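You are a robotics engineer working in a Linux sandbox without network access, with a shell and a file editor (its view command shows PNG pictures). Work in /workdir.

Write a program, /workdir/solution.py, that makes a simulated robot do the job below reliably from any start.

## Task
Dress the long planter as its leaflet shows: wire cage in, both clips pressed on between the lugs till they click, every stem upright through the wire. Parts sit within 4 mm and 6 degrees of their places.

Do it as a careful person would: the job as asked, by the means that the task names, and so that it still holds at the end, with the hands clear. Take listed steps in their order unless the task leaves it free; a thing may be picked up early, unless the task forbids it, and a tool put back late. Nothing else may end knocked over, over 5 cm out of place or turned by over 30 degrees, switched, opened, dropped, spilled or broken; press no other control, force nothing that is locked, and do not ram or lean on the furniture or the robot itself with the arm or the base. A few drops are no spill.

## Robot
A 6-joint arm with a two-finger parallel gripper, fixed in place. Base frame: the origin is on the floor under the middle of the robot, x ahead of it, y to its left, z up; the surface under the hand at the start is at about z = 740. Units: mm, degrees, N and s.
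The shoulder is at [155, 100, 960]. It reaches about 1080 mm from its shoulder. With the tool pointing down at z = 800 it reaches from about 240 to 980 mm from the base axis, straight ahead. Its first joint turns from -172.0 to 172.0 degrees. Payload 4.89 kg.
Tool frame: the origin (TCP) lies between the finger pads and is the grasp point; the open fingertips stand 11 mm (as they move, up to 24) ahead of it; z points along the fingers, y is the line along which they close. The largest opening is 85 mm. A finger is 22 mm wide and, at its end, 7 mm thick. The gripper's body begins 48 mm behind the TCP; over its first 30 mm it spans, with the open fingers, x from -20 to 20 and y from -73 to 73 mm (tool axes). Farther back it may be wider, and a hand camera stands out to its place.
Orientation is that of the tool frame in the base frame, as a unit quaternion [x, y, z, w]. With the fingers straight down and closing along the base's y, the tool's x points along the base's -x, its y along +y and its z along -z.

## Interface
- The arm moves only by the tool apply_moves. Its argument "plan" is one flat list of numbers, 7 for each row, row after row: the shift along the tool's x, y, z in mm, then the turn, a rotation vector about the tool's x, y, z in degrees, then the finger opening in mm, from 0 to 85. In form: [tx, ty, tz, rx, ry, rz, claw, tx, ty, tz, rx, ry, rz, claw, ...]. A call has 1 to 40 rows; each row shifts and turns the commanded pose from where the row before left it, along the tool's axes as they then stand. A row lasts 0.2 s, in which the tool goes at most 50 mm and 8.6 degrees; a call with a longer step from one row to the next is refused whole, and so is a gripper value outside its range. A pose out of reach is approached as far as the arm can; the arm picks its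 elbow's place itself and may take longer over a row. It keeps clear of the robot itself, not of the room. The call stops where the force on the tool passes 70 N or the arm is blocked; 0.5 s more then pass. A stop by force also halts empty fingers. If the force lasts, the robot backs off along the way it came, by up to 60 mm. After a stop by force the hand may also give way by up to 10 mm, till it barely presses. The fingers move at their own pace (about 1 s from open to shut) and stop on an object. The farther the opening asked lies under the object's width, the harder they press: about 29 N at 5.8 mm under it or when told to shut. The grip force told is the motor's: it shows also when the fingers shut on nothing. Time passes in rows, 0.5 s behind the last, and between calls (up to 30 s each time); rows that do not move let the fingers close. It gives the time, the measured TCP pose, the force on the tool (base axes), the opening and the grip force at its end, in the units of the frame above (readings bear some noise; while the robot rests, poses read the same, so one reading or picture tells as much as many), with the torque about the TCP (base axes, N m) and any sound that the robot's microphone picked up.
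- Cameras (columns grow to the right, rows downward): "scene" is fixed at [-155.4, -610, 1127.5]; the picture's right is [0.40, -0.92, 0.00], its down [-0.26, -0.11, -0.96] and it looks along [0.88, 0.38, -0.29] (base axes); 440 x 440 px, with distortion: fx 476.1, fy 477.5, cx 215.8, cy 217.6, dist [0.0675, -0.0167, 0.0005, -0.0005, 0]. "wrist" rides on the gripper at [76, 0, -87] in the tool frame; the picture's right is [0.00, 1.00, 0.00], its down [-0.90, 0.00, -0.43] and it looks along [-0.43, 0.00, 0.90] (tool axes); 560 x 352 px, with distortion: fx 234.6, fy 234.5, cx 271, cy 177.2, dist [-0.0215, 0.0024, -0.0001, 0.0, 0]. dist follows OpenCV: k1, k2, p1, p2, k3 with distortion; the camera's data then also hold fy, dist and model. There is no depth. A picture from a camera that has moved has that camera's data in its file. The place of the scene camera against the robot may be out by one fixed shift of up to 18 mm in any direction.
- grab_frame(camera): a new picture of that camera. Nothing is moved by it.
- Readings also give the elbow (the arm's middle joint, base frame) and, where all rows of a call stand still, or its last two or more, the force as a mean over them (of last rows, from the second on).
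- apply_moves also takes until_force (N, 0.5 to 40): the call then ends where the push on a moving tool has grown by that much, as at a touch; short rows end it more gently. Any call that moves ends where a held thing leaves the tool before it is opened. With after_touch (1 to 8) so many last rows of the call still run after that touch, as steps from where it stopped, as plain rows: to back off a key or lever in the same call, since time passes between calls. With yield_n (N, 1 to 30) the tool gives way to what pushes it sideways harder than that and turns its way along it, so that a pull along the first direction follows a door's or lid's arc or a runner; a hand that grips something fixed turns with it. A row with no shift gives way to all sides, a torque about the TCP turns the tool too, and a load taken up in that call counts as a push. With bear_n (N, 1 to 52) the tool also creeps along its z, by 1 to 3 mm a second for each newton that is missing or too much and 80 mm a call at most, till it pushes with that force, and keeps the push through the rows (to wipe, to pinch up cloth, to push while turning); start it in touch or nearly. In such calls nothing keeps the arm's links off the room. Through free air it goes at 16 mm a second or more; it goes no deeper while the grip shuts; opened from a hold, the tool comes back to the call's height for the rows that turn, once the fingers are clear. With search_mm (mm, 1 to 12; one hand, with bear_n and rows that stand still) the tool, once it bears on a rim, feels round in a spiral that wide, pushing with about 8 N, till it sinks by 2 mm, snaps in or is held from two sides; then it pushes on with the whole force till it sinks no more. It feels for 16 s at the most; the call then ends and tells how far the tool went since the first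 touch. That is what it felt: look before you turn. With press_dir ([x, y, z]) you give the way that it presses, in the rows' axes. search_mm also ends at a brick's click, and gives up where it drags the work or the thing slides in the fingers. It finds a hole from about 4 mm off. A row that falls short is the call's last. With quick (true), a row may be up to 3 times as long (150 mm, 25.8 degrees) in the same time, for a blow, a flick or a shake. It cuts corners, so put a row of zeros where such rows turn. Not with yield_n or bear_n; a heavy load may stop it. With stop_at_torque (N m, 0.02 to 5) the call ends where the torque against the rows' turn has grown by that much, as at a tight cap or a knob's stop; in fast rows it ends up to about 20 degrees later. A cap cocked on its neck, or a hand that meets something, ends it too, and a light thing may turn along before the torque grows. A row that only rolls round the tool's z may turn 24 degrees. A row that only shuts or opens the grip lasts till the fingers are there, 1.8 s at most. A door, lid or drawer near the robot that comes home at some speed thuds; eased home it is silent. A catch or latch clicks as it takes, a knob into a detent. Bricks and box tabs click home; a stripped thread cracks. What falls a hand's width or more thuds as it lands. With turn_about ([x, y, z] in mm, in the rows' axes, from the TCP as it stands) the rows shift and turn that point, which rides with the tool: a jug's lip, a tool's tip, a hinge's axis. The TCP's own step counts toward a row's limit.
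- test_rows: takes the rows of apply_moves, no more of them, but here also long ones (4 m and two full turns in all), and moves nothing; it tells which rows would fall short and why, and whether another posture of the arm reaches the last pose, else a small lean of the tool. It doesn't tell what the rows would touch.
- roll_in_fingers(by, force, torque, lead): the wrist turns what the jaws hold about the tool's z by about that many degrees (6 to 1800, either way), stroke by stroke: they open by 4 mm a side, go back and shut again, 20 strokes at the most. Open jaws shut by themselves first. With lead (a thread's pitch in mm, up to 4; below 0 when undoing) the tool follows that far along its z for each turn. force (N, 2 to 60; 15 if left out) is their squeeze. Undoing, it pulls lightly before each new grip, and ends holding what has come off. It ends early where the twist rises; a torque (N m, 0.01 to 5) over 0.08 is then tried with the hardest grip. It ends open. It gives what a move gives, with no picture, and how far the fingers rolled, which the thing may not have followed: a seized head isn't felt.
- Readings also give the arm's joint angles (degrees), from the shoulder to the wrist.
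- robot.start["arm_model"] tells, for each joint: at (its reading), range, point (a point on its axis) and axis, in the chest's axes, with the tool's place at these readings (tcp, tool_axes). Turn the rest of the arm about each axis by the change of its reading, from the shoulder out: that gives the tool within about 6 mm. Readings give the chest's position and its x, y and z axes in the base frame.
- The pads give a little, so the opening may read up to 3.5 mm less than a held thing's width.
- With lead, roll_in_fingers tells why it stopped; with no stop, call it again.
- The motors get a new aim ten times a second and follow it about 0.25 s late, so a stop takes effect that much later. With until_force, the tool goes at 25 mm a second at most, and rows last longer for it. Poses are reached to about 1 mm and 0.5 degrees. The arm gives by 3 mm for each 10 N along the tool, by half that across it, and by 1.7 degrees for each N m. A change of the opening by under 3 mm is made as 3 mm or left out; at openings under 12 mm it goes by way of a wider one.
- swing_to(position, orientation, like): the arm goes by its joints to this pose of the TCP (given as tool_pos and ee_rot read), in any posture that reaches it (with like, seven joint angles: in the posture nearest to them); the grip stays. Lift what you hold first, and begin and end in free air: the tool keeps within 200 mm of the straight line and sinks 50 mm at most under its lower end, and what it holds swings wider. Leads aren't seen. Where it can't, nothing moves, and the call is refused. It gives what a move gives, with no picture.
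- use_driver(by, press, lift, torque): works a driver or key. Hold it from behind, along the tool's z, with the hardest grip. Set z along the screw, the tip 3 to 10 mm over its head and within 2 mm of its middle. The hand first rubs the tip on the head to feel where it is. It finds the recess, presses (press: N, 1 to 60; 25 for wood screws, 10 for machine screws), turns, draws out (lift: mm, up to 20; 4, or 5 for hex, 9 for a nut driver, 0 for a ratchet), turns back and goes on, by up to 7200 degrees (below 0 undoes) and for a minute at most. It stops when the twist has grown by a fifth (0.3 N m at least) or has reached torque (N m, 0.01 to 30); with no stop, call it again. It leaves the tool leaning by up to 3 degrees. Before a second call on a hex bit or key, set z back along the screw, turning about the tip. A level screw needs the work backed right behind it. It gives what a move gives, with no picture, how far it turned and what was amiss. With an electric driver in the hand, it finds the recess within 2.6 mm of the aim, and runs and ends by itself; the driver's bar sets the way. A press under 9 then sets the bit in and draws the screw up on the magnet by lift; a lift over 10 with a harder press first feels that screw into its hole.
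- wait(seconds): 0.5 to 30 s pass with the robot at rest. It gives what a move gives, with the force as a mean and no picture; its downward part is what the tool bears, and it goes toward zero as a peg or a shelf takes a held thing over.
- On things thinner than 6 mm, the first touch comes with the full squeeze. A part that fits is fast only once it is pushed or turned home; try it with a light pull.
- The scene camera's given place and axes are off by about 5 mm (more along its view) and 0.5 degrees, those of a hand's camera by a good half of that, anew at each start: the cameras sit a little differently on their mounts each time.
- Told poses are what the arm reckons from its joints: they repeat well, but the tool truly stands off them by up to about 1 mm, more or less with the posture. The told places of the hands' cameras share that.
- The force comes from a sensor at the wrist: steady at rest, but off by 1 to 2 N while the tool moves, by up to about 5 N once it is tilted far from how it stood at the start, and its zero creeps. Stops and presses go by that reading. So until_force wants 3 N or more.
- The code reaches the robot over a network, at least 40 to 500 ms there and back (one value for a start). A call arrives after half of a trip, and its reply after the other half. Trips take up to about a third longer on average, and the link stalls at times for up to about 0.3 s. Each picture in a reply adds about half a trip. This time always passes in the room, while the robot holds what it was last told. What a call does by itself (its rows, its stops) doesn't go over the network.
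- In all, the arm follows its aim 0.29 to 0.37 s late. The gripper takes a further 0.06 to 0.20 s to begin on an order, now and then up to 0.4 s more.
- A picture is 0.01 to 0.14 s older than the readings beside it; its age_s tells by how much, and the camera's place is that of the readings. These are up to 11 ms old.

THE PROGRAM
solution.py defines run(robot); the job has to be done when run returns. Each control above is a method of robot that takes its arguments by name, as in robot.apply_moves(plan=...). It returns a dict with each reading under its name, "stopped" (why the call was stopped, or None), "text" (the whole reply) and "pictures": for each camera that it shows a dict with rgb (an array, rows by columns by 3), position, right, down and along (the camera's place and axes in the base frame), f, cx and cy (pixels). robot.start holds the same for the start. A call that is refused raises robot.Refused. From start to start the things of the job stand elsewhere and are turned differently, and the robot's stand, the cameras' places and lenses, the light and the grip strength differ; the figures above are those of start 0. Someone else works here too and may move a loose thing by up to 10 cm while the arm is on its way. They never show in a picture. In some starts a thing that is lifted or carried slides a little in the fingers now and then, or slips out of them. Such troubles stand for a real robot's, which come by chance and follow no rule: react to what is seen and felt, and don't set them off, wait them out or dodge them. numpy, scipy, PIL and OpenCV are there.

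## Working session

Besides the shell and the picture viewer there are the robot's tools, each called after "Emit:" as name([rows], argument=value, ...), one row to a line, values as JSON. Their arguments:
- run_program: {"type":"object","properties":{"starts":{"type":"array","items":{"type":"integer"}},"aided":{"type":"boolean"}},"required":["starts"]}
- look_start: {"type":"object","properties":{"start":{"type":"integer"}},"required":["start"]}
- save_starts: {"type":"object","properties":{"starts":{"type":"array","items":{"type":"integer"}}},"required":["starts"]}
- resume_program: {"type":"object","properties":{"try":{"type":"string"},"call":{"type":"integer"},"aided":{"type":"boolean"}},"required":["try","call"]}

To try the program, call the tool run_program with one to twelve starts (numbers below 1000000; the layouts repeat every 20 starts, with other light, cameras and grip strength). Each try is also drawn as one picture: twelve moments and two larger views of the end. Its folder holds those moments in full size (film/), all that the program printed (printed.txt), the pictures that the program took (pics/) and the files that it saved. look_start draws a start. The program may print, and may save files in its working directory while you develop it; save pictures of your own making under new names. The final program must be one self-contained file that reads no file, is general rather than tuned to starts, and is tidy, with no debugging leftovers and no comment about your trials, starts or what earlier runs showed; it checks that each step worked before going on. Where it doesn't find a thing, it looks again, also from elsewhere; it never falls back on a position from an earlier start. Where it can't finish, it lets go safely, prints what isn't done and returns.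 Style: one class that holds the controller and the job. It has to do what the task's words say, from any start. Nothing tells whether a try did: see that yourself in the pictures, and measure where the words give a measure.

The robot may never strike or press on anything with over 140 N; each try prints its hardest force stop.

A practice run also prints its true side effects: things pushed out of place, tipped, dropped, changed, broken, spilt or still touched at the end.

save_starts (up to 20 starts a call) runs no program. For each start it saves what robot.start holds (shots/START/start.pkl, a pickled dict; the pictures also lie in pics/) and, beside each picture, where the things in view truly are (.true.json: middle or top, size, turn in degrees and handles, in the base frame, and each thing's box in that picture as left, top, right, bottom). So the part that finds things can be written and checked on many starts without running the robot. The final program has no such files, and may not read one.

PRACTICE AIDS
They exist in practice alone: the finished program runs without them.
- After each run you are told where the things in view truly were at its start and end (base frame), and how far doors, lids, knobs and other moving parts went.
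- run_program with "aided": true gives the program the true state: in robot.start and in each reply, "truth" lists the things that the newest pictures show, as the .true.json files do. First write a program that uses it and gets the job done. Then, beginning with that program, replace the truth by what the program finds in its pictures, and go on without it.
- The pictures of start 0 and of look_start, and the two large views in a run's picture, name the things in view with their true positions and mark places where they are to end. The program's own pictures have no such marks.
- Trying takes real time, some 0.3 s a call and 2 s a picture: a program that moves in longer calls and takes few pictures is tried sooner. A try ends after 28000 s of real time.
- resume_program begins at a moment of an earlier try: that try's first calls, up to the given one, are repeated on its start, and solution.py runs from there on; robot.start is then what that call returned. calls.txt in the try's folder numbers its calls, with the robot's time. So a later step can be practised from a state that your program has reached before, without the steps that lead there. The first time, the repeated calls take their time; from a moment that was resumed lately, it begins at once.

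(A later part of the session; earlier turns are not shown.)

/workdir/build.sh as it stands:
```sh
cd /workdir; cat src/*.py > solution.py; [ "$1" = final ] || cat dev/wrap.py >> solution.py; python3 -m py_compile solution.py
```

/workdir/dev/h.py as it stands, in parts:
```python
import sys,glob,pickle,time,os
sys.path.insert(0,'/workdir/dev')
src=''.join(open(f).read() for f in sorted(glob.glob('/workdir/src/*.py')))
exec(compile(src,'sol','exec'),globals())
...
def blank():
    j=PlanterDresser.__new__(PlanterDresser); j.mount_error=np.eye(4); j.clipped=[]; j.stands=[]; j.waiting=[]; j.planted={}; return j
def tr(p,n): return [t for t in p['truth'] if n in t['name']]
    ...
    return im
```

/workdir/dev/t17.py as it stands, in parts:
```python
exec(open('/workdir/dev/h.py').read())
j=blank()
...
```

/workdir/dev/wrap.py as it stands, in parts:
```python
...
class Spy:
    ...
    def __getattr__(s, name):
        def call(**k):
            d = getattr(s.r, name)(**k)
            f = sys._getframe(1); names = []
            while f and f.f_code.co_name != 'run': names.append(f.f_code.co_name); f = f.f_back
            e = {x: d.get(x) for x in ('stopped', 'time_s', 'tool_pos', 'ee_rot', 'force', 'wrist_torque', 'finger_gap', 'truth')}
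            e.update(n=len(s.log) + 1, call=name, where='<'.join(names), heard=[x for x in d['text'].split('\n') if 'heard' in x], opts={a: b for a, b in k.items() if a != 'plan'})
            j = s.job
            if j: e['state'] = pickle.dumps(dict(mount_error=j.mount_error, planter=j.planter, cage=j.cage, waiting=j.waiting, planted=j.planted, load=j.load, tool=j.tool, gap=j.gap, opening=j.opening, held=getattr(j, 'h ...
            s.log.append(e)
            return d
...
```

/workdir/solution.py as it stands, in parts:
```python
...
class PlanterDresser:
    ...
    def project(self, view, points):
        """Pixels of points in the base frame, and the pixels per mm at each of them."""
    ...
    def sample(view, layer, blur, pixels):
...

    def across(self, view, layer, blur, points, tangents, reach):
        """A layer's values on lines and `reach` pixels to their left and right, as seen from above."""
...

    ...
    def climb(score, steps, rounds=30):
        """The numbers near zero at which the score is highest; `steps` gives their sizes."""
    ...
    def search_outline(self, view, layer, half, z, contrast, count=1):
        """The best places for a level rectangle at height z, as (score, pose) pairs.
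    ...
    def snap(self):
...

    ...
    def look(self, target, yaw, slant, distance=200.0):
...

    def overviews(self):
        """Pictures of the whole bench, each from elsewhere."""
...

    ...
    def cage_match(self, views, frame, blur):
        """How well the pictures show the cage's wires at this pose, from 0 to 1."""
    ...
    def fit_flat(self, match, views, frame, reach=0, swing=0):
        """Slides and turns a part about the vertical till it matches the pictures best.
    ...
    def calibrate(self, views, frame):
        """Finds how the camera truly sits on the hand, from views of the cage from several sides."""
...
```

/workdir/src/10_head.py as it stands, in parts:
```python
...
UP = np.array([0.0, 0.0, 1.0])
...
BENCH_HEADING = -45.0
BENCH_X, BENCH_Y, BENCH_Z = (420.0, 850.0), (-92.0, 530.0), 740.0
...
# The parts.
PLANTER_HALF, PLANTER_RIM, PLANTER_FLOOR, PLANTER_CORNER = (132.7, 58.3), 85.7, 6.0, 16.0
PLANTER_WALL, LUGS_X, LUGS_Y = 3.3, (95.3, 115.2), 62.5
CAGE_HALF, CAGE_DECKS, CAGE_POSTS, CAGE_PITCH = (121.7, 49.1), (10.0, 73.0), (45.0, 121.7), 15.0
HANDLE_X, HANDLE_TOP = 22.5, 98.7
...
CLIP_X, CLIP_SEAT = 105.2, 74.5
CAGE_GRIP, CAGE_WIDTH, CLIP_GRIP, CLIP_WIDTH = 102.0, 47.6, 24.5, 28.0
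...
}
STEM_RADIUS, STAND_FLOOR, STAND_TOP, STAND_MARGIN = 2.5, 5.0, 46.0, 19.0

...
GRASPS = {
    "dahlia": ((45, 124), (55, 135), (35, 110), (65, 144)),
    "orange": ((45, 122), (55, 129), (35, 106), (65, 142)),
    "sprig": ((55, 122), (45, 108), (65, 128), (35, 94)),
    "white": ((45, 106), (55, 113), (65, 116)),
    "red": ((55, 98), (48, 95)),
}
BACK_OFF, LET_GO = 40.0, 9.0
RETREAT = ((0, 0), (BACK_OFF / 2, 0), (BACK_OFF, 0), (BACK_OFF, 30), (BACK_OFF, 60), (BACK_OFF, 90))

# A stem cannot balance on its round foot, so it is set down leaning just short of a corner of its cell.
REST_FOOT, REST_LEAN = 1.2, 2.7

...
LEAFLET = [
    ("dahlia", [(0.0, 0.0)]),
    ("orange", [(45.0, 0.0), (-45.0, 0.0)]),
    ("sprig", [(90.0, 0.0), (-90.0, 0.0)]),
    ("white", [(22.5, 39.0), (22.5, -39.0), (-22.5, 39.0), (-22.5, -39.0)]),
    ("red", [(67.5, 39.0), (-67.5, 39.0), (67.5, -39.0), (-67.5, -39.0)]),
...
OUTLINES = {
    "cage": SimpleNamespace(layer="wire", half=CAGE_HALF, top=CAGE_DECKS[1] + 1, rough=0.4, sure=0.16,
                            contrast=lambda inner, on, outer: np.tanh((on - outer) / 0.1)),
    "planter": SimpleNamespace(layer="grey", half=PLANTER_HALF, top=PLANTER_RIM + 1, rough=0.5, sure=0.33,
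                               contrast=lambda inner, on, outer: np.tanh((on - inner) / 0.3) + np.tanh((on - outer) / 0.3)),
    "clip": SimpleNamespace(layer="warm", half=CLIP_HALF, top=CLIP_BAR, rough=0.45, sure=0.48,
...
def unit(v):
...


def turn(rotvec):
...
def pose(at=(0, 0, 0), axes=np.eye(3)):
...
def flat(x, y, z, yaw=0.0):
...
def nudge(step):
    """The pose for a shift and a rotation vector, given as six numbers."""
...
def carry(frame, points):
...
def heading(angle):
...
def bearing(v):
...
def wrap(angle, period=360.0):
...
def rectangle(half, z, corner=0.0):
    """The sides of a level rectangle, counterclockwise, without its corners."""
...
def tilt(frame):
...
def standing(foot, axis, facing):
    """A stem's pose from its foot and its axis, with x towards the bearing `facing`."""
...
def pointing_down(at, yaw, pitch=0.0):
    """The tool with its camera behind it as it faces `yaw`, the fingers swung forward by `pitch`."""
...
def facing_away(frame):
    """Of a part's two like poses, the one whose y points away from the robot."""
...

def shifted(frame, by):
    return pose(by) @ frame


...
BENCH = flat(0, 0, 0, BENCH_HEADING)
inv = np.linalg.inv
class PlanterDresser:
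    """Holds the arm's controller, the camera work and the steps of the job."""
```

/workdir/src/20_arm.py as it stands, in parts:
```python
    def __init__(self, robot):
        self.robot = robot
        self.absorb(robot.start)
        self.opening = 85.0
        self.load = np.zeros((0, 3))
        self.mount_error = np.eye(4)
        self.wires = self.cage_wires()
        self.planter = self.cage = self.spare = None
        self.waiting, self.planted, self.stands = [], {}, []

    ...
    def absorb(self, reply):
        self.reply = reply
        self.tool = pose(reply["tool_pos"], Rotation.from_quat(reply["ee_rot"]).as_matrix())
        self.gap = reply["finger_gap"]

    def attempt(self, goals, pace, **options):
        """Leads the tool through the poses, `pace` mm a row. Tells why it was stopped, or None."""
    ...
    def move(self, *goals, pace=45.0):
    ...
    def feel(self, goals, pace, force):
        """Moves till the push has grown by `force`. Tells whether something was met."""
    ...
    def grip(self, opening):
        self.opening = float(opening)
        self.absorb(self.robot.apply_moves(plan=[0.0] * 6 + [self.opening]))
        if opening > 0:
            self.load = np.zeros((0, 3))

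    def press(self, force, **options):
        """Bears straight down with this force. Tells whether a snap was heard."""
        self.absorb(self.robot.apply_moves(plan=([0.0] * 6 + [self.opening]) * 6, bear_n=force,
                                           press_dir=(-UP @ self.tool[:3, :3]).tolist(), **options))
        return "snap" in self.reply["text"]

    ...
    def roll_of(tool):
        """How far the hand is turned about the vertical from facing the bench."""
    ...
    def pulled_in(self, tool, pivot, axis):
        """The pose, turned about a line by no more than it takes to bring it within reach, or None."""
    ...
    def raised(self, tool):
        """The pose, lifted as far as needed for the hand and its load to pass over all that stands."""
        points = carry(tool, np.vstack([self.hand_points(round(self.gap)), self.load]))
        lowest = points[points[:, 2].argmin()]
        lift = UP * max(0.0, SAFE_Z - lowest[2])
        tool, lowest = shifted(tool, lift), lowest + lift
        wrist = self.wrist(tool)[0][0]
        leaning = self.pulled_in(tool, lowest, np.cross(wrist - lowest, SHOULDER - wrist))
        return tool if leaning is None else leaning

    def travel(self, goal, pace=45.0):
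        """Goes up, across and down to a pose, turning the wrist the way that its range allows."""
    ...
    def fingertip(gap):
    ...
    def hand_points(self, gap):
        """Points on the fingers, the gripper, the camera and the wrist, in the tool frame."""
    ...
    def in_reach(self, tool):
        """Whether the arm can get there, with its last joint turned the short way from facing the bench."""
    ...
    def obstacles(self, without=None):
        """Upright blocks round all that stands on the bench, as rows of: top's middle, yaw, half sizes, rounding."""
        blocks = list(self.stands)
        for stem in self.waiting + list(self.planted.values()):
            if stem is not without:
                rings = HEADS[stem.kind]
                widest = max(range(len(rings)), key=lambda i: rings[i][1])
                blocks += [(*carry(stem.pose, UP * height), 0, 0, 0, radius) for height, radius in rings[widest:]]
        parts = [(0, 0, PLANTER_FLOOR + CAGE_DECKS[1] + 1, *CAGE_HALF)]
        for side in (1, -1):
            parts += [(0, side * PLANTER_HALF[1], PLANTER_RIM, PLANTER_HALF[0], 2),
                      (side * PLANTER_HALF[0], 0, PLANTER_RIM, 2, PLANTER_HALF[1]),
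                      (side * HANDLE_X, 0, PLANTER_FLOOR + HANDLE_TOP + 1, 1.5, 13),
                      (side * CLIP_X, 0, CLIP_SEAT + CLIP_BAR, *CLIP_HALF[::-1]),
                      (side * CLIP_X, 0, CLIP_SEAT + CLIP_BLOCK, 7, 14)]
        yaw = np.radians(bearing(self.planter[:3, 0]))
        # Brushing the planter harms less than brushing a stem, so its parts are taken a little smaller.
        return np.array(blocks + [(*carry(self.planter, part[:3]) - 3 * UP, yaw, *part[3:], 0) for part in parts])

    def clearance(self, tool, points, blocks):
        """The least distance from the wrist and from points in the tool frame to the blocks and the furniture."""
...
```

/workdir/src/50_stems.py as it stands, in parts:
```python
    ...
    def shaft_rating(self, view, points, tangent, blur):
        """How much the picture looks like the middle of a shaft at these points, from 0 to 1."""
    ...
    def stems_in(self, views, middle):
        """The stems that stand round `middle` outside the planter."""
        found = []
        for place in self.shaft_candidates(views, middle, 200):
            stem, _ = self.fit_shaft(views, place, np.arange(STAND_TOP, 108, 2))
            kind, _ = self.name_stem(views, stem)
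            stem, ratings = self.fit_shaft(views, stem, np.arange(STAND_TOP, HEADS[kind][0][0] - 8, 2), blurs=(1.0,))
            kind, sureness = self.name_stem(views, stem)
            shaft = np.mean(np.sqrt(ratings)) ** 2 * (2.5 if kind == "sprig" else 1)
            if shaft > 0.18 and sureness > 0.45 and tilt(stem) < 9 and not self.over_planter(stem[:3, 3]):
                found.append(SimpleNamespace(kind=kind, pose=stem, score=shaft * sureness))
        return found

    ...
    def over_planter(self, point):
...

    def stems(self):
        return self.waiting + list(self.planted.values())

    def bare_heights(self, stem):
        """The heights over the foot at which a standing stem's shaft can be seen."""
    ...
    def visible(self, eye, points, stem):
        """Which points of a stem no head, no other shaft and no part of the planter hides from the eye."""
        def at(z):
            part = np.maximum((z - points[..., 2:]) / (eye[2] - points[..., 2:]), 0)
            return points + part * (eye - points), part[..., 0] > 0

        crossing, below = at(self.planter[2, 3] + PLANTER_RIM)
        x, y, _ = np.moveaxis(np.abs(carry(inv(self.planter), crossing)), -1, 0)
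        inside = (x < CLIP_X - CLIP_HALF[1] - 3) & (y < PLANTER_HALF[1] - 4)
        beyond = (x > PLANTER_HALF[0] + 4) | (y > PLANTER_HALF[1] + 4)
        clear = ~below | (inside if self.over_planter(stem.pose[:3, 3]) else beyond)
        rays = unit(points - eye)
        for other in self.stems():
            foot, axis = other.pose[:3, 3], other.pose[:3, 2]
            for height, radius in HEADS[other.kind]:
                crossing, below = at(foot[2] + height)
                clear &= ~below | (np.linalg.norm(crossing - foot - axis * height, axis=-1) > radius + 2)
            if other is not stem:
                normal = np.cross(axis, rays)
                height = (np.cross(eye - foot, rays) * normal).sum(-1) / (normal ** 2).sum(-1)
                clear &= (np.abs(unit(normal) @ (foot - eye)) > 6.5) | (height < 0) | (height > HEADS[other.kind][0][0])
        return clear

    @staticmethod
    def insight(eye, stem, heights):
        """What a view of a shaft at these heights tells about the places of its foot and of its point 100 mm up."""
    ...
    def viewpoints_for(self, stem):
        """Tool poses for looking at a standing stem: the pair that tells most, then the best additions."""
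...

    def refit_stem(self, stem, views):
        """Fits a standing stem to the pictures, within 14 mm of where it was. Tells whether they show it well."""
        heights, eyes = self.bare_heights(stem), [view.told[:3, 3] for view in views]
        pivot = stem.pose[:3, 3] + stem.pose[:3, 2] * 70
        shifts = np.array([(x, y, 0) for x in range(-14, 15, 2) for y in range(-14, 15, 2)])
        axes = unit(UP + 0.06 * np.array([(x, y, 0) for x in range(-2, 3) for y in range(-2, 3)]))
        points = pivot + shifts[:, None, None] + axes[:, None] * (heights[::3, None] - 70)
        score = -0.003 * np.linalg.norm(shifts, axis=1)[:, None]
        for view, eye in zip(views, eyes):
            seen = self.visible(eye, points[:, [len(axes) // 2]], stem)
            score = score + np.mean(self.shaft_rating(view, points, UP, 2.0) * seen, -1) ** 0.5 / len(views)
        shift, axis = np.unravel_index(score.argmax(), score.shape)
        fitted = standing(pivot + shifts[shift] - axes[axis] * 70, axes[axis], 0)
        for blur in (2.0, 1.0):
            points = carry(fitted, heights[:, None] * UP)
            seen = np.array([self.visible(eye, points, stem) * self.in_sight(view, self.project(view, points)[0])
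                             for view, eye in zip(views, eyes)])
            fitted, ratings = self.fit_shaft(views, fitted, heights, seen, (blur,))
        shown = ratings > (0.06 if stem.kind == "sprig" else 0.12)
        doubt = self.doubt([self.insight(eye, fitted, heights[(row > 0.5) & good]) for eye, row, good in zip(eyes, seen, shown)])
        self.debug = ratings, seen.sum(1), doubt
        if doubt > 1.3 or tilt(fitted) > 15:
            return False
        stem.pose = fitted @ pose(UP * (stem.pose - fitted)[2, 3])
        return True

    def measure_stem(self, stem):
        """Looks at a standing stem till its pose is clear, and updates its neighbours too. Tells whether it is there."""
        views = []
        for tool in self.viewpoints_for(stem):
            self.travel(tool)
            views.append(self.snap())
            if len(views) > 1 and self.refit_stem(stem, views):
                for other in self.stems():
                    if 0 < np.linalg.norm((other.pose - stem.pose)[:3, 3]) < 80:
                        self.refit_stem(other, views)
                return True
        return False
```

```bash
cd /workdir; cp -r src /tmp/src_015; python3 - <<'E'
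def sub(p,*pairs):
    s=open(p).read()
    for a,b in pairs:
        assert a in s,(p,a)
        s=s.replace(a,b)
    open(p,'w').write(s)
sub('src/10_head.py',
 ("(132.7, 58.3), 85.7, 6.0, 16.0","(132.7, 58.3), 85.7, 5.5, 16.0"),
 ("BACK_OFF, LET_GO = 40.0, 9.0","GRIP_ACROSS, GRIP_DEPTH, PARTED, BACK_OFF = -6.0, 5.0, 15, 40.0"),
 ("STEM_RADIUS, STAND_FLOOR","STEM_RADIUS, STEM_WIDTH, STAND_FLOOR"),("= 2.5, 5.0, 46.0, 19.0","= 2.5, 5, 5.0, 46.0, 19.0"),
 ("""# A stem cannot balance on its round foot, so it is set down leaning just short of a corner of its cell.
REST_FOOT, REST_LEAN = 1.2, 2.7""","""# A stem cannot balance on its foot, so it is set down leaning a little towards a corner of its cell.
REST_FOOT, REST_LEAN = 1.5, 1.3
MOST_OFF, MOST_TILT = 3.4, 5.2"""),
 ("rough=0.5, sure=0.33","rough=0.5, sure=0.5"),
 ("""def shifted(frame, by):""","""def distance(a, b):
    return np.linalg.norm((a - b)[:3, 3])


def nearest_cell(point):
    \"\"\"The middle of the mesh's cell round a point, in the cage's frame.\"\"\"
    rows = np.floor(point[1] / CAGE_ROW) + np.array([0, 1])
    cells = [((np.round(point[0] / CAGE_PITCH - row % 2 / 2) + row % 2 / 2) * CAGE_PITCH, row * CAGE_ROW) for row in rows]
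    return min(cells, key=lambda cell: np.linalg.norm(point[:2] - cell))


def shifted(frame, by):"""),
 ("CAGE_HALF, CAGE_DECKS, CAGE_POSTS, CAGE_PITCH = (121.7, 49.1), (10.0, 73.0), (45.0, 121.7), 15.0","CAGE_HALF, CAGE_DECKS, CAGE_POSTS = (121.7, 49.1), (10.0, 73.0), (45.0, 121.7)\nCAGE_PITCH, CAGE_ROW = 15.0, 13.0"),
)
sub('src/20_arm.py',
 ("""        self.absorb(robot.start)
""","""        self.clicks = 0
        self.absorb(robot.start)
"""),
 ("""        self.load = np.zeros((0, 3))
        self.mount_error""","""        self.held = None
        self.mount_error"""),
 ("self.waiting, self.planted, self.stands = [], {}, []","self.clipped, self.stems, self.stands = [], [], []"),
 ("""        self.gap = reply["finger_gap"]
""","""        self.gap = reply["finger_gap"]
        self.clicks += "snap" in reply["text"]
"""),
 ("""        if opening > 0:
            self.load = np.zeros((0, 3))
""","""        if opening > 0:
            self.held = None
"""),
 ("""        points = carry(tool, np.vstack([self.hand_points(round(self.gap)), self.load]))
""","""        load = [carry(self.held.hold, self.held.underside)] if self.held else []
        points = carry(tool, np.vstack([self.hand_points(round(self.gap)), *load]))
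"""),
 ("for stem in self.waiting + list(self.planted.values()):","for stem in self.stems:"),
)
s=open('src/20_arm.py').read(); a=s.index('    def press('); b=s.index('    @staticmethod\n    def roll_of'); open('src/20_arm.py','w').write(s[:a]+s[b:])
sub('src/50_stems.py',
 ("""    def stems(self):
        return self.waiting + list(self.planted.values())

""",""),("self.stems()","self.stems"),
 ("SimpleNamespace(kind=kind, pose=stem, score=shaft * sureness)","SimpleNamespace(kind=kind, pose=stem, score=shaft * sureness, cell=None, missed=[])"),
 ("""    def refit_stem(self, stem, views):
        \"\"\"Fits a standing stem to the pictures, within 14 mm of where it was. Tells whether they show it well.\"\"\"
""","""    def refit_stem(self, stem, views, reach):
        \"\"\"Fits a standing stem to the pictures, within `reach` of its cell or place. Tells whether they show it well.\"\"\"
"""),
 ("""        pivot = stem.pose[:3, 3] + stem.pose[:3, 2] * 70
        shifts = np.array([(x, y, 0) for x in range(-14, 15, 2) for y in range(-14, 15, 2)])
""","""        deck = CAGE_DECKS[1]
        pivot = carry(self.cage, (*stem.cell, deck)) if stem.cell else carry(stem.pose, UP * deck)
        steps = range(-reach, reach + 1, 2)
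        shifts = np.array([(x, y, 0) for x in steps for y in steps if np.hypot(x, y) < reach + 0.5])
"""),
 ("(heights[::3, None] - 70)","(heights[::3, None] - deck)"),("axes[axis] * 70","axes[axis] * deck"),
 ("0.06 if stem.kind == \"sprig\" else 0.12","0.09 if stem.kind == \"sprig\" else 0.15"),
 ("if doubt > 1.3 or tilt(fitted) > 15:","if doubt > 2.2 or tilt(fitted) > 20 or np.linalg.norm(carry(fitted, UP * deck) - pivot) > reach + 1.5:"),
)
s=open('src/50_stems.py').read(); a=s.index('    def measure_stem(')
s=s[:a]+'''    def measure_stem(self, stem, content=lambda: True):
        """Looks at a standing stem from side after side, till it shows well and the result is `content`.

        Updates its pose and those of its neighbours. Gives the views, or None if it is not there.
        """
        views, there = [], False
        for tool in self.viewpoints_for(stem):
            self.travel(tool)
            views.append(self.snap())
            there = len(views) > 1 and self.refit_stem(stem, views, 6 if stem.cell else 14)
            if there and content():
                break
        if not (there or self.refit_stem(stem, views, 24)):
            return None
        for other in self.stems:
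            if 0 < distance(other.pose, stem.pose) < 80:
                self.refit_stem(other, views, 6 if other.cell else 14)
        return views
'''
open('src/50_stems.py','w').write(s)
E
cat > src/60_plan.py <<'E'

    # ------------------------------------------------------------------ choosing grasps

    def grip_point(self):
        """Where a shaft is held, in the tool frame: near the corner of the pads, so that the fingers stay short of the mesh."""
        return np.array([GRIP_ACROSS, 0, self.fingertip(STEM_WIDTH) - GRIP_DEPTH])

    def hold_for(self, slant, height):
        """A held stem's pose in the tool frame. Its x points to the side on which the hand is."""
        return pose(self.grip_point(), turn((0, slant, 0)) @ turn((180, 0, 0))) @ pose(-UP * height)

    def ways(self, stages, hold, side):
        """Tool poses from a grip out into the open: with the stem passing through its stages, and without it."""
        carrying = [standing(stage[:3, 3], stage[:3, 2], side) @ inv(hold) for stage in stages]
        leaving = [shifted(carrying[0] @ pose(-UP * back), UP * rise) for back, rise in RETREAT]
        return ([self.pulled_in(tool, stage[:3, 3], stage[:3, 2]) for tool, stage in zip(carrying, stages)],
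                [self.pulled_in(tool, stages[0][:3, 3], stages[0][:3, 2]) for tool in leaving])

    def approach(self, stages, hold, blocks):
        """The ways to and from a stem that leave the hand most room."""
        shut, parted = self.hand_points(STEM_WIDTH), self.hand_points(PARTED)

        def worth(room, tool):
            return min(room, 10) + 0.1 * min(room, 20) - abs(self.roll_of(tool)) / 150

        def roughly(side):
            tool = standing(stages[0][:3, 3], stages[0][:3, 2], side) @ inv(hold)
            swept = np.vstack([parted, parted - UP * BACK_OFF])
            return worth(self.clearance(tool, swept, blocks), tool) if self.in_reach(tool) else -99.0

        def fully(side):
            carrying, leaving = self.ways(stages, hold, side)
            if any(tool is None for tool in carrying + leaving):
                return SimpleNamespace(worth=-99.0, room=-99.0)
            room = min([self.clearance(tool, shut, blocks) for tool in carrying]
                       + [self.clearance(tool, parted, blocks) for tool in leaving])
            return SimpleNamespace(worth=worth(room, carrying[0]), room=room, side=side, carrying=carrying, leaving=leaving)

        sides = sorted(range(0, 360, 10), key=roughly)[-3:]
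        sides = [max(range(side - 6, side + 7, 2), key=roughly) for side in sides]
        return max(map(fully, set(sides)), key=lambda way: way.worth)

    def way_for(self, stages, hold, without=None):
        way = self.approach(stages, hold, self.obstacles(without))
        if way.room < -12:
            raise RuntimeError("there is no room for the hand")
        return way

    def in_cell(self, cell, towards, foot, lean, rise=0.0):
        """A stem's pose in a cell, `rise` over the floor, its foot shifted and its shaft leaning one way."""
        axis = UP * np.cos(np.radians(lean)) + heading(towards) * np.sin(np.radians(lean))
        return self.cage @ standing(np.array([*cell, rise]) + heading(towards) * foot, axis, towards)

    def at_rest(self, cell, lean=REST_LEAN):
        """The far row rests away from the robot and the others towards it, which leaves most room between them."""
        return self.in_cell(cell, 90 if cell[1] > 0 else -90, REST_FOOT, lean)

    def let_in(self, cell):
        """A stem's stages from its rest up. It leans outward on its way if its head has to pass close by a taller one."""
        outward = bearing((0, cell[1]) if cell[1] else cell)
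        tops = [carry(inv(self.cage) @ stem.pose, UP * 170) for stem in self.stems if stem.cell and not stem.cell[1]]
        steep = 8.0 if cell[1] and any(np.linalg.norm(top[:2] - cell) < 47 for top in tops) else 2.0
        stages = [self.at_rest(cell)]
        for rise, lean in ((14, 0.0), (26, steep), (50, steep), (73, steep), (90, steep)):
            foot = -max(CAGE_DECKS[1] - rise, 0) * np.tan(np.radians(lean))
            stages.append(self.in_cell(cell, outward, foot, lean, rise))
        return stages

    def drawn_out(self, stem):
        """A stem's stages from where it stands up into the open."""
        if not stem.cell:
            return [stem.pose @ pose(UP * rise) for rise in (0, 45, 90)]
        in_cage = inv(self.cage) @ stem.pose
        cell = nearest_cell(carry(in_cage, UP * CAGE_DECKS[1]))
        astray = [stem.pose @ pose(UP * 12)] if np.linalg.norm(in_cage[:2, 3] - cell) > 8 else []
        return [stem.pose, *astray, *self.let_in(cell)[1:]]

    def choose(self, stems, cell):
        """The stem and the grasp that leave most room where the stem is and where it is to go."""
        options = []
        for rank, grasp in enumerate(GRASPS[stems[0].kind]):
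            hold = self.hold_for(*grasp)
            in_planter = self.approach(self.let_in(cell), hold, self.obstacles(stems[0])).room
            for stem in stems:
                rooms = in_planter, self.approach(self.drawn_out(stem), hold, self.obstacles(stem)).room
                worth = min(*rooms, 7) + 0.02 * np.minimum(rooms, 20).sum() - 0.3 * rank - 5 * stem.missed.count(grasp)
                options.append((worth, stem, grasp))
        return max(options, key=lambda option: option[0])[1:]
E
cat > src/70_fit.py <<'E'

    # ------------------------------------------------------------------ the cage and the clips

    def sightings(self, name):
        """Likely places of a part on the bench, from one overview after another."""
        part = OUTLINES[name]
        for overview in self.overviews():
            for score, frame in self.search_outline(overview, part.layer, part.half, BENCH_Z + part.top, part.contrast, 4):
                if score > part.rough and (name != "clip" or not self.over_planter(frame[:3, 3])):
                    yield facing_away(frame)

    def find(self, name, match, expected=None):
        """Looks for a part where it is expected, then all over the bench. Gives its pose and a view from close by."""
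        for frame in itertools.chain([] if expected is None else [expected], self.sightings(name)):
            view = self.look(carry(frame, UP * OUTLINES[name].top), BENCH_HEADING, 0)
            fitted, score = self.fit_flat(match, [view], frame, 8, 3)
            print("find", name, "%.2f %.1f" % (score, distance(fitted, frame)))  # debug
            if score > OUTLINES[name].sure:
                return fitted, view
        raise RuntimeError(f"the {name} is not to be found")

    def learn_camera(self):
        """Calibrates the camera on the cage."""
        for cage in self.sightings("cage"):
            views = [self.look(carry(cage, UP * CAGE_DECKS[1]), BENCH_HEADING + roll, slant, 250)
                     for roll, slant in ((0, 0), (0, -20), (-90, 10), (0, 40), (90, 10))]
            cage = self.calibrate(views, cage)
            if min(self.cage_match([view], cage, 0.7) for view in views) > OUTLINES["cage"].sure:
                self.spare = cage
                return
            self.mount_error = np.eye(4)
        raise RuntimeError("the cage is not to be found")

    def locate_planter(self):
        """Finds the planter anew, and with it all that is in it."""
        before = self.planter
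        self.planter, view = self.find("planter", self.planter_match, before)
        if self.cage is not None:
            moved = self.planter @ inv(before)
            self.cage = self.fit_flat(self.cage_match, [view], moved @ self.cage, 4, 1.5)[0]
            for stem in self.stems:
                stem.pose = moved @ stem.pose if stem.cell else stem.pose

    def cage_in_place(self, views):
        """Whether the pictures show the cage where it was in the planter. Refines its pose."""
        cage, score = self.fit_flat(self.cage_match, views, self.cage)
        there = score > 0.08 and distance(cage, self.cage) < 2.5
        print("[%.2f %.1f]" % (score, distance(cage, self.cage)), end=" ")  # debug
        if there:
            self.cage = cage
        return there

    def pick_up(self, name, match, frame, tool, width):
        """Takes a part with the tool at this pose, after a last look at it."""
        self.opening = width + 18
        self.travel(shifted(tool, UP * 80))
        if match([self.snap()], frame, 1.2) < OUTLINES[name].sure:
            raise RuntimeError(f"the {name} has moved")
        if self.feel([tool], 20, 6):
            raise RuntimeError(f"something is in the way of the {name}")
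        hold = inv(self.tool) @ frame
        self.grip(0)
        if abs(self.gap - width) > 4:
            raise RuntimeError(f"the fingers missed the {name}")
        self.held = SimpleNamespace(hold=hold, underside=[corner for corner, _ in rectangle(OUTLINES[name].half, 0)], home=frame)

    def bring(self, frame):
        """The tool's pose that brings the held thing to this one."""
        return frame @ inv(self.held.hold)

    def height_over(self, frame):
        return (inv(frame) @ self.tool @ self.held.hold)[2, 3]

    def let_go(self):
        self.grip(min(self.gap + 15, 85))
        self.move(self.tool @ pose(-UP * 25), pace=15)
        self.move(shifted(self.tool, UP * 55))

    def gauge_cage(self, view):
        """Finds how the cage hangs in the fingers."""
        grip = pose(UP * HANDLE_TOP)
        start = self.tool @ self.held.hold @ grip

        def match(step, blur):
            return self.cage_match([view], start @ nudge(step) @ inv(grip), blur)

        trials = itertools.product([0], (-4, 0, 4), (0, -4, -8), np.arange(-12, 13, 2), np.arange(-12, 13, 2), [0])
        step = np.array(max(trials, key=lambda trial: match(trial, 1.5)), float)
        for blur in (1.5, 0.7):
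            step = step + self.climb(lambda s: 100 * match(step + s, blur), (1, 1, 1, 0.5, 0.5, 0.5))
        print("cage hold", step, "%.2f" % match(step, 0.7))  # debug
        if match(step, 0.7) < 0.2 or np.abs(step[3:]).max() > 14:
            raise RuntimeError("the cage hangs askew")
        self.held.hold = inv(self.tool) @ start @ nudge(step) @ inv(grip)

    def set_cage(self):
        """Sets the cage in the middle of the planter. Its place on the bench serves as a free spot from then on."""
        self.locate_planter()
        self.spare = self.find("cage", self.cage_match, self.spare)[0]
        self.pick_up("cage", self.cage_match, self.spare, self.spare @ pointing_down(UP * CAGE_GRIP, 90), CAGE_WIDTH)
        seat = self.planter @ pose(UP * PLANTER_FLOOR)
        self.travel(self.bring(shifted(seat, UP * (PLANTER_RIM + 22))))
        for _ in range(4):
            view = self.snap()
            planter, score = self.fit_flat(self.planter_match, [view], self.planter)
            print("planter %.2f %.1f" % (score, distance(planter, self.planter)))  # debug
            if score < 0.45 or distance(planter, self.planter) > 2.5:
                raise RuntimeError("the planter has moved")
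            self.gauge_cage(view)
            self.move(self.bring(shifted(seat, UP * (PLANTER_RIM + 4))), pace=15)
            if not self.feel([self.bring(shifted(seat, UP * 5))], 4, 4):
                self.feel([self.bring(shifted(seat, -UP * 3))], 1, 4)
            print("cage z %.1f" % self.height_over(seat))  # debug
            if self.height_over(seat) < 2:
                break
            self.move(self.bring(shifted(seat, UP * (PLANTER_RIM + 22))), pace=15)
        else:
            raise RuntimeError("the cage does not go in")
        self.let_go()
        self.cage = seat
        self.locate_planter()
        if self.cage_match([self.snap()], self.cage, 0.7) < 0.12:
            raise RuntimeError("the cage does not sit in the planter")
        print("cage", (inv(self.planter) @ self.cage)[:3, 3])  # debug

    def take_clip(self):
        """Takes a clip by its block, lengthwise, from the side that leaves the hand more room."""
        def tool_for(frame):
            return frame @ pointing_down(UP * CLIP_GRIP, 90, 20) @ pose(-UP * (self.fingertip(CLIP_WIDTH) - 3))

        def worth(frame):
            room = self.clearance(tool_for(frame), self.hand_points(round(CLIP_WIDTH) + 18), self.obstacles())
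            return min(room, 10) - abs(self.roll_of(tool_for(frame))) / 100 - 99 * (not self.in_reach(tool_for(frame)))

        clip = self.find("clip", self.clip_match)[0]
        clip = max((clip, clip @ flat(0, 0, 0, 180)), key=worth)
        self.pick_up("clip", self.clip_match, clip, tool_for(clip), CLIP_WIDTH)

    def set_clip(self, side):
        """Feels a clip in between its lugs and presses it home."""
        self.locate_planter()
        self.take_clip()
        seat = self.planter @ flat(side * CLIP_X, 0, CLIP_SEAT, -90 * side)
        self.travel(self.bring(shifted(seat, UP * 30)))
        if not self.cage_in_place([self.snap()]):
            raise RuntimeError("the planter has moved")
        clicks = self.clicks
        for x, y in ((0, 0), (0, 1.4), (0, -1.4), (0, 2.8), (0, -2.8), (1.5, 0), (-1.5, 0)):
            self.move(self.bring(seat @ pose((x, y, 16))), pace=10)
            self.feel([self.bring(seat @ pose((x, y, -3)))], 1, 4)
            print("clip", x, y, "%.1f" % self.height_over(seat), end=" ")  # debug
            if self.height_over(seat) < 4:
                break
        else:
            raise RuntimeError("the clip does not go in between the lugs")
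        for force in (28, 40):
            if self.clicks == clicks:
                self.feel([shifted(self.tool, -UP * 20)], 1, force)
                print("pressed", self.clicks - clicks, "%.1f" % self.height_over(seat), np.array(self.reply["force"]))  # debug
        # A clip that resists a light pull is home, though its click was not heard.
        pressed = self.tool
        if self.clicks == clicks:
            if not self.feel([shifted(pressed, UP * 20)], 1, 3):
                raise RuntimeError("the clip does not click")
            self.move(pressed, pace=2)
        self.let_go()
        self.clipped.append(side)
E
cat > src/80_plant.py <<'E'

    # ------------------------------------------------------------------ planting

    def survey_stems(self):
        """Finds the stems that wait at either end of the planter. While some are lacking, it looks again from elsewhere."""
        self.stems = [stem for stem in self.stems if stem.cell]
        for swing, end in itertools.product((0, 20, -20), (1, -1)):
            middle = carry(BENCH, (np.mean(BENCH_X) + 15, np.mean(BENCH_Y) + 220 * end, 860))
            views = [self.look(middle, BENCH_HEADING + end * (roll + swing), slant, 290)
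                     for roll, slant in ((10, 40), (50, 45), (90, 50))]
            for stem in sorted(self.stems_in(views, middle), key=lambda stem: -stem.score):
                if all(distance(stem.pose @ pose(UP * 80), other.pose @ pose(UP * 80)) > 25 for other in self.stems):
                    self.stems.append(stem)
            if all(sum(stem.kind == kind for stem in self.stems) >= len(cells) for kind, cells in LEAFLET):
                break
        print("stems", "".join(stem.kind[0] for stem in self.stems))  # debug

    def note_stands(self):
        """Takes the stands to lie round the feet of the stems at either end."""
        for end in (1, -1):
            feet = [stem.pose[:2, 3] for stem in self.stems if end * (inv(self.planter) @ stem.pose)[0, 3] > 0]
            if feet:
                centre, size, yaw = cv2.minAreaRect(np.float32(feet))
                self.stands.append((*centre, BENCH_Z + STAND_TOP, np.radians(yaw), *(np.array(size) / 2 + STAND_MARGIN), 0))

    def waiting(self, kind):
        return [stem for stem in self.stems if stem.kind == kind and not stem.cell]

    def next_stem(self, kind, cell):
        """A waiting stem of this kind, freshly measured, and the grasp for it."""
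        for _ in range(2):
            if self.waiting(kind):
                stem, grasp = self.choose(self.waiting(kind), cell)
                if self.measure_stem(stem):
                    return stem, grasp
            self.survey_stems()
        raise RuntimeError(f"no {kind} stem is to be found")

    def take_stem(self, stem, grasp):
        """Takes a stem by its shaft and draws it out."""
        way = self.way_for(self.drawn_out(stem), self.hold_for(*grasp), stem)
        print(stem.kind[0], grasp[0], "room %.0f" % way.room, end=" ")  # debug
        stem.missed.append(grasp)
        self.opening = PARTED
        self.travel(way.leaving[-1])
        if self.feel(way.leaving[-2:1:-1], 20, 6):
            raise RuntimeError("something is in the way of the stem")
        shaft = carry(stem.pose, np.arange(grasp[1] - 20, grasp[1])[:, None] * UP)
        rating = self.shaft_rating(self.snap(), shaft, stem.pose[:3, 2], 1.5).mean()
        print("pre %.2f" % rating, end=" ")  # debug
        if not self.feel(way.leaving[1::-1], 4, 6):
            hold = inv(self.tool) @ standing(stem.pose[:3, 3], stem.pose[:3, 2], way.side)
            self.grip(0)
            if abs(self.gap - STEM_WIDTH) < 2:
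                stem.missed.pop()
                self.stems = [other for other in self.stems if other is not stem]
                self.held = SimpleNamespace(hold=hold, underside=[(0, 0, 0)], home=None,
                                            grip=carry(hold, UP * grasp[1]) * (1, 0, 1))
                self.move(*way.carrying[1:], pace=15)
                return
        print("gap", self.gap)  # debug
        self.grip(PARTED)
        self.move(*way.leaving[1:], pace=15)
        raise RuntimeError("the fingers missed the stem")

    def foot_rating(self, view, feet, grip):
        """How much the picture looks like the dark end of a shaft that runs from the grip to each of these feet."""
        axes = unit(grip - feet)
        points = feet[..., None, :] + axes[..., None, :] * np.arange(4, 30, 3)[:, None]
        reach = self.project(view, points)[1] * (STEM_RADIUS + 1) + 1
        left, on, right = self.across(view, "red", 1.5, points, axes[..., None, :], reach)
        pixels = self.project(view, feet)[0]
        way = unit(self.project(view, feet + axes)[0] - pixels)
        beyond, within = self.sample(view, "red", 1.0, np.stack([pixels - way, pixels + way]))
        return np.mean((left + right) / 2 - on, -1) + beyond - within

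    def gauge_stem(self):
        """Finds the held stem's foot: how low it is by a touch on the free spot, and where from a picture."""
        spot = self.spare @ pose((0, -25, 0))
        over = self.way_for([spot @ pose(UP * 20)], self.held.hold).carrying[0]
        self.travel(over)
        if not self.feel([shifted(over, -UP * 14)], 4, 3) and not self.feel([shifted(over, -UP * 40)], 0.6, 3):
            raise RuntimeError("the stem is not in the fingers")
        before = self.held.hold
        touched = self.tool @ before
        touched[2, 3] = BENCH_Z - 0.4
        foot = carry(inv(self.tool), touched[:3, 3])
        self.move(shifted(self.tool, UP * 10), pace=5)
        view, grip = self.snap(), carry(self.tool, self.held.grip)
        level = flat(*carry(self.tool, foot), bearing(self.tool[:3, 1]))
        feet = carry(level, np.dstack([*np.mgrid[-6:6.1:0.25, -40:40.1:0.25], np.zeros((49, 321))]))
        ratings = self.foot_rating(view, feet, grip)
        best = np.unravel_index(ratings.argmax(), ratings.shape)
        axis = unit(grip - feet[best])
        self.held.hold = inv(self.tool) @ standing(feet[best], axis, bearing((self.tool @ before)[:3, 0]))
        print("gauge %.1f" % ratings[best], (inv(before) @ self.held.hold)[:3, 3], end=" ")  # debug
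        if ratings[best] < 0.3:
            raise RuntimeError("the stem's foot is not to be seen")

    def set_stem(self, stem, cell):
        """Lets the held stem down through its cell without touching the wire, and lets go just over the floor."""
        for tries in range(4):
            self.gauge_stem()
            way = self.way_for(self.let_in(cell), self.held.hold)
            self.travel(way.carrying[-1])
            if not self.cage_in_place([self.snap()]) and not tries:
                self.locate_planter()
                continue
            carrying, leaving = self.ways(self.let_in(cell), self.held.hold, way.side)
            if not self.feel(carrying[-2:0:-1] + [shifted(carrying[0], UP * 4)], 3, 4):
                self.feel([shifted(carrying[0], UP * 0.3)], 0.6, 3)
            height = self.height_over(self.cage)
            print("room %.0f" % way.room, (inv(self.cage) @ self.tool @ self.held.hold)[:3, 3] - (inv(self.cage) @ self.at_rest(cell))[:3, 3], end=" ")  # debug
            if height < 5:
                self.grip(PARTED)
                stem.pose, stem.cell = self.at_rest(cell, 3.0), cell
                self.stems.append(stem)
                self.move(*leaving[1:], pace=15)
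                return
            self.move(*[tool for tool in carrying if tool[2, 3] > self.tool[2, 3] + 3], pace=10)
        raise RuntimeError("the stem does not go through the wire")

    def stands_well(self, stem):
        """Whether a planted stem is seen upright in its cell."""
        def well():
            foot = (inv(self.cage) @ stem.pose)[:2, 3]
            return np.linalg.norm(foot - stem.cell) < MOST_OFF and tilt(stem.pose) < MOST_TILT

        views = self.measure_stem(stem, well)
        if not views:
            self.stems = [other for other in self.stems if other is not stem]
            raise RuntimeError("the stem is not in its cell")
        self.cage_in_place(views)
        print("=>", stem.kind[0], len(views), (inv(self.cage) @ stem.pose)[:2, 3] - stem.cell, "%.1f" % tilt(stem.pose), well())  # debug
        return well()

    def plant(self, kind, cell):
        """Sees to it that a stem stands well in the cell: sets one in, or takes it out and sets it anew."""
        stem = next((stem for stem in self.stems if stem.cell == cell), None)
        if stem and self.stands_well(stem):
            return
        stem, grasp = self.choose([stem], cell) if stem else self.next_stem(kind, cell)
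        self.take_stem(stem, grasp)
        self.set_stem(stem, cell)
        if not self.stands_well(stem):
            raise RuntimeError("the stem stands askew")
E
cat > src/90_run.py <<'E'

    # ------------------------------------------------------------------ the job

    def put_down(self):
        """Frees the hand: a part goes back to where it was taken, and a stem is laid on the free spot."""
        if self.held and self.gap > 2:
            home = self.held.home
            if home is None:
                home = self.spare @ pose((-70, 0, STEM_RADIUS), turn((0, 81, 0)) @ turn(UP * 180))
            self.travel(self.bring(shifted(home, UP * 30)))
            self.feel([self.bring(shifted(home, -UP * 5))], 2, 3)
        if self.opening == 0:
            self.let_go()

    def persist(self, name, step, *arguments):
        """Tries a step till it has worked, a few times at most. Tells whether it has."""
        for _ in range(4):
            try:
                step(*arguments)
                return True
            except (RuntimeError, self.robot.Refused) as trouble:
                print(f"{name}: {trouble}")
                self.put_down()
        return False

    def places(self):
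        """The kinds and cells in the leaflet's order, from the end nearer to the easel, while there is most room."""
        side = np.sign(heading(BENCH_HEADING) @ self.planter[:3, 0]) or 1.0
        return [(kind, (side * x + 0.0, y)) for kind, cells in LEAFLET for x, y in cells]

    def run(self):
        if not (self.persist("camera", self.learn_camera) and self.persist("cage", self.set_cage)):
            return
        self.survey_stems()
        self.note_stands()
        for side in (1, -1):
            if not self.persist("clip", self.set_clip, side):
                return
        self.locate_planter()
        places = self.places()
        for kind, cell in places:
            if not self.persist(kind, self.plant, kind, cell):
                return
        for kind, cell in places:
            self.persist(kind, self.plant, kind, cell)
        self.look(carry(self.planter, UP * 100), BENCH_HEADING, 0, 300)


def run(robot):
    PlanterDresser(robot).run()
E
python3 - <<'E'
s=open('/workdir/dev/wrap.py').read()
a=s.index("pickle.dumps(dict("); b=s.index("\n",a)
s=s[:a]+"pickle.dumps({k: getattr(j, k) for k in 'mount_error planter cage spare stems stands clipped tool gap opening held'.split()})"+s[b:]
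open('/workdir/dev/wrap.py','w').write(s)
s=open('/workdir/dev/h.py').read().replace("j.waiting=[]; j.planted={};","j.stems=[]; j.held=None;"); open('/workdir/dev/h.py','w').write(s)
E
sh build.sh; python3 -m pyflakes solution.py 2>&1 | head; python3 - <<'E'
exec(open('/workdir/dev/h.py').read())
j=blank(); h=j.hold_for(55,98); S=flat(500,0,740,-135)@pose((-70,0,2.5),turn((0,81,0))@turn(UP*180)); T=S@inv(h); print(S,T,j.roll_of(T),j.in_reach(T))
print([nearest_cell(np.array(p)) for p in((22,37),(-70,-44),(3,4),(8,9))])
E
```

```text
python3.13: No module named pyflakes
[[  0.11  -0.71  -0.7  549.5 ]
 [  0.11   0.71  -0.7   49.5 ]
 [  0.99   0.     0.16 742.5 ]
 [  0.     0.     0.     1.  ]] [[  0.64   0.71   0.31 479.09]
 [  0.64  -0.71   0.31 -20.91]
 [  0.44  -0.    -0.9  777.23]
 [  0.     0.     0.     1.  ]] -90.0 True
[(np.float64(22.5), np.float64(39.0)), (np.float64(-67.5), np.float64(-39.0)), (np.float64(0.0), np.float64(0.0)), (np.float64(7.5), np.float64(13.0))]
```

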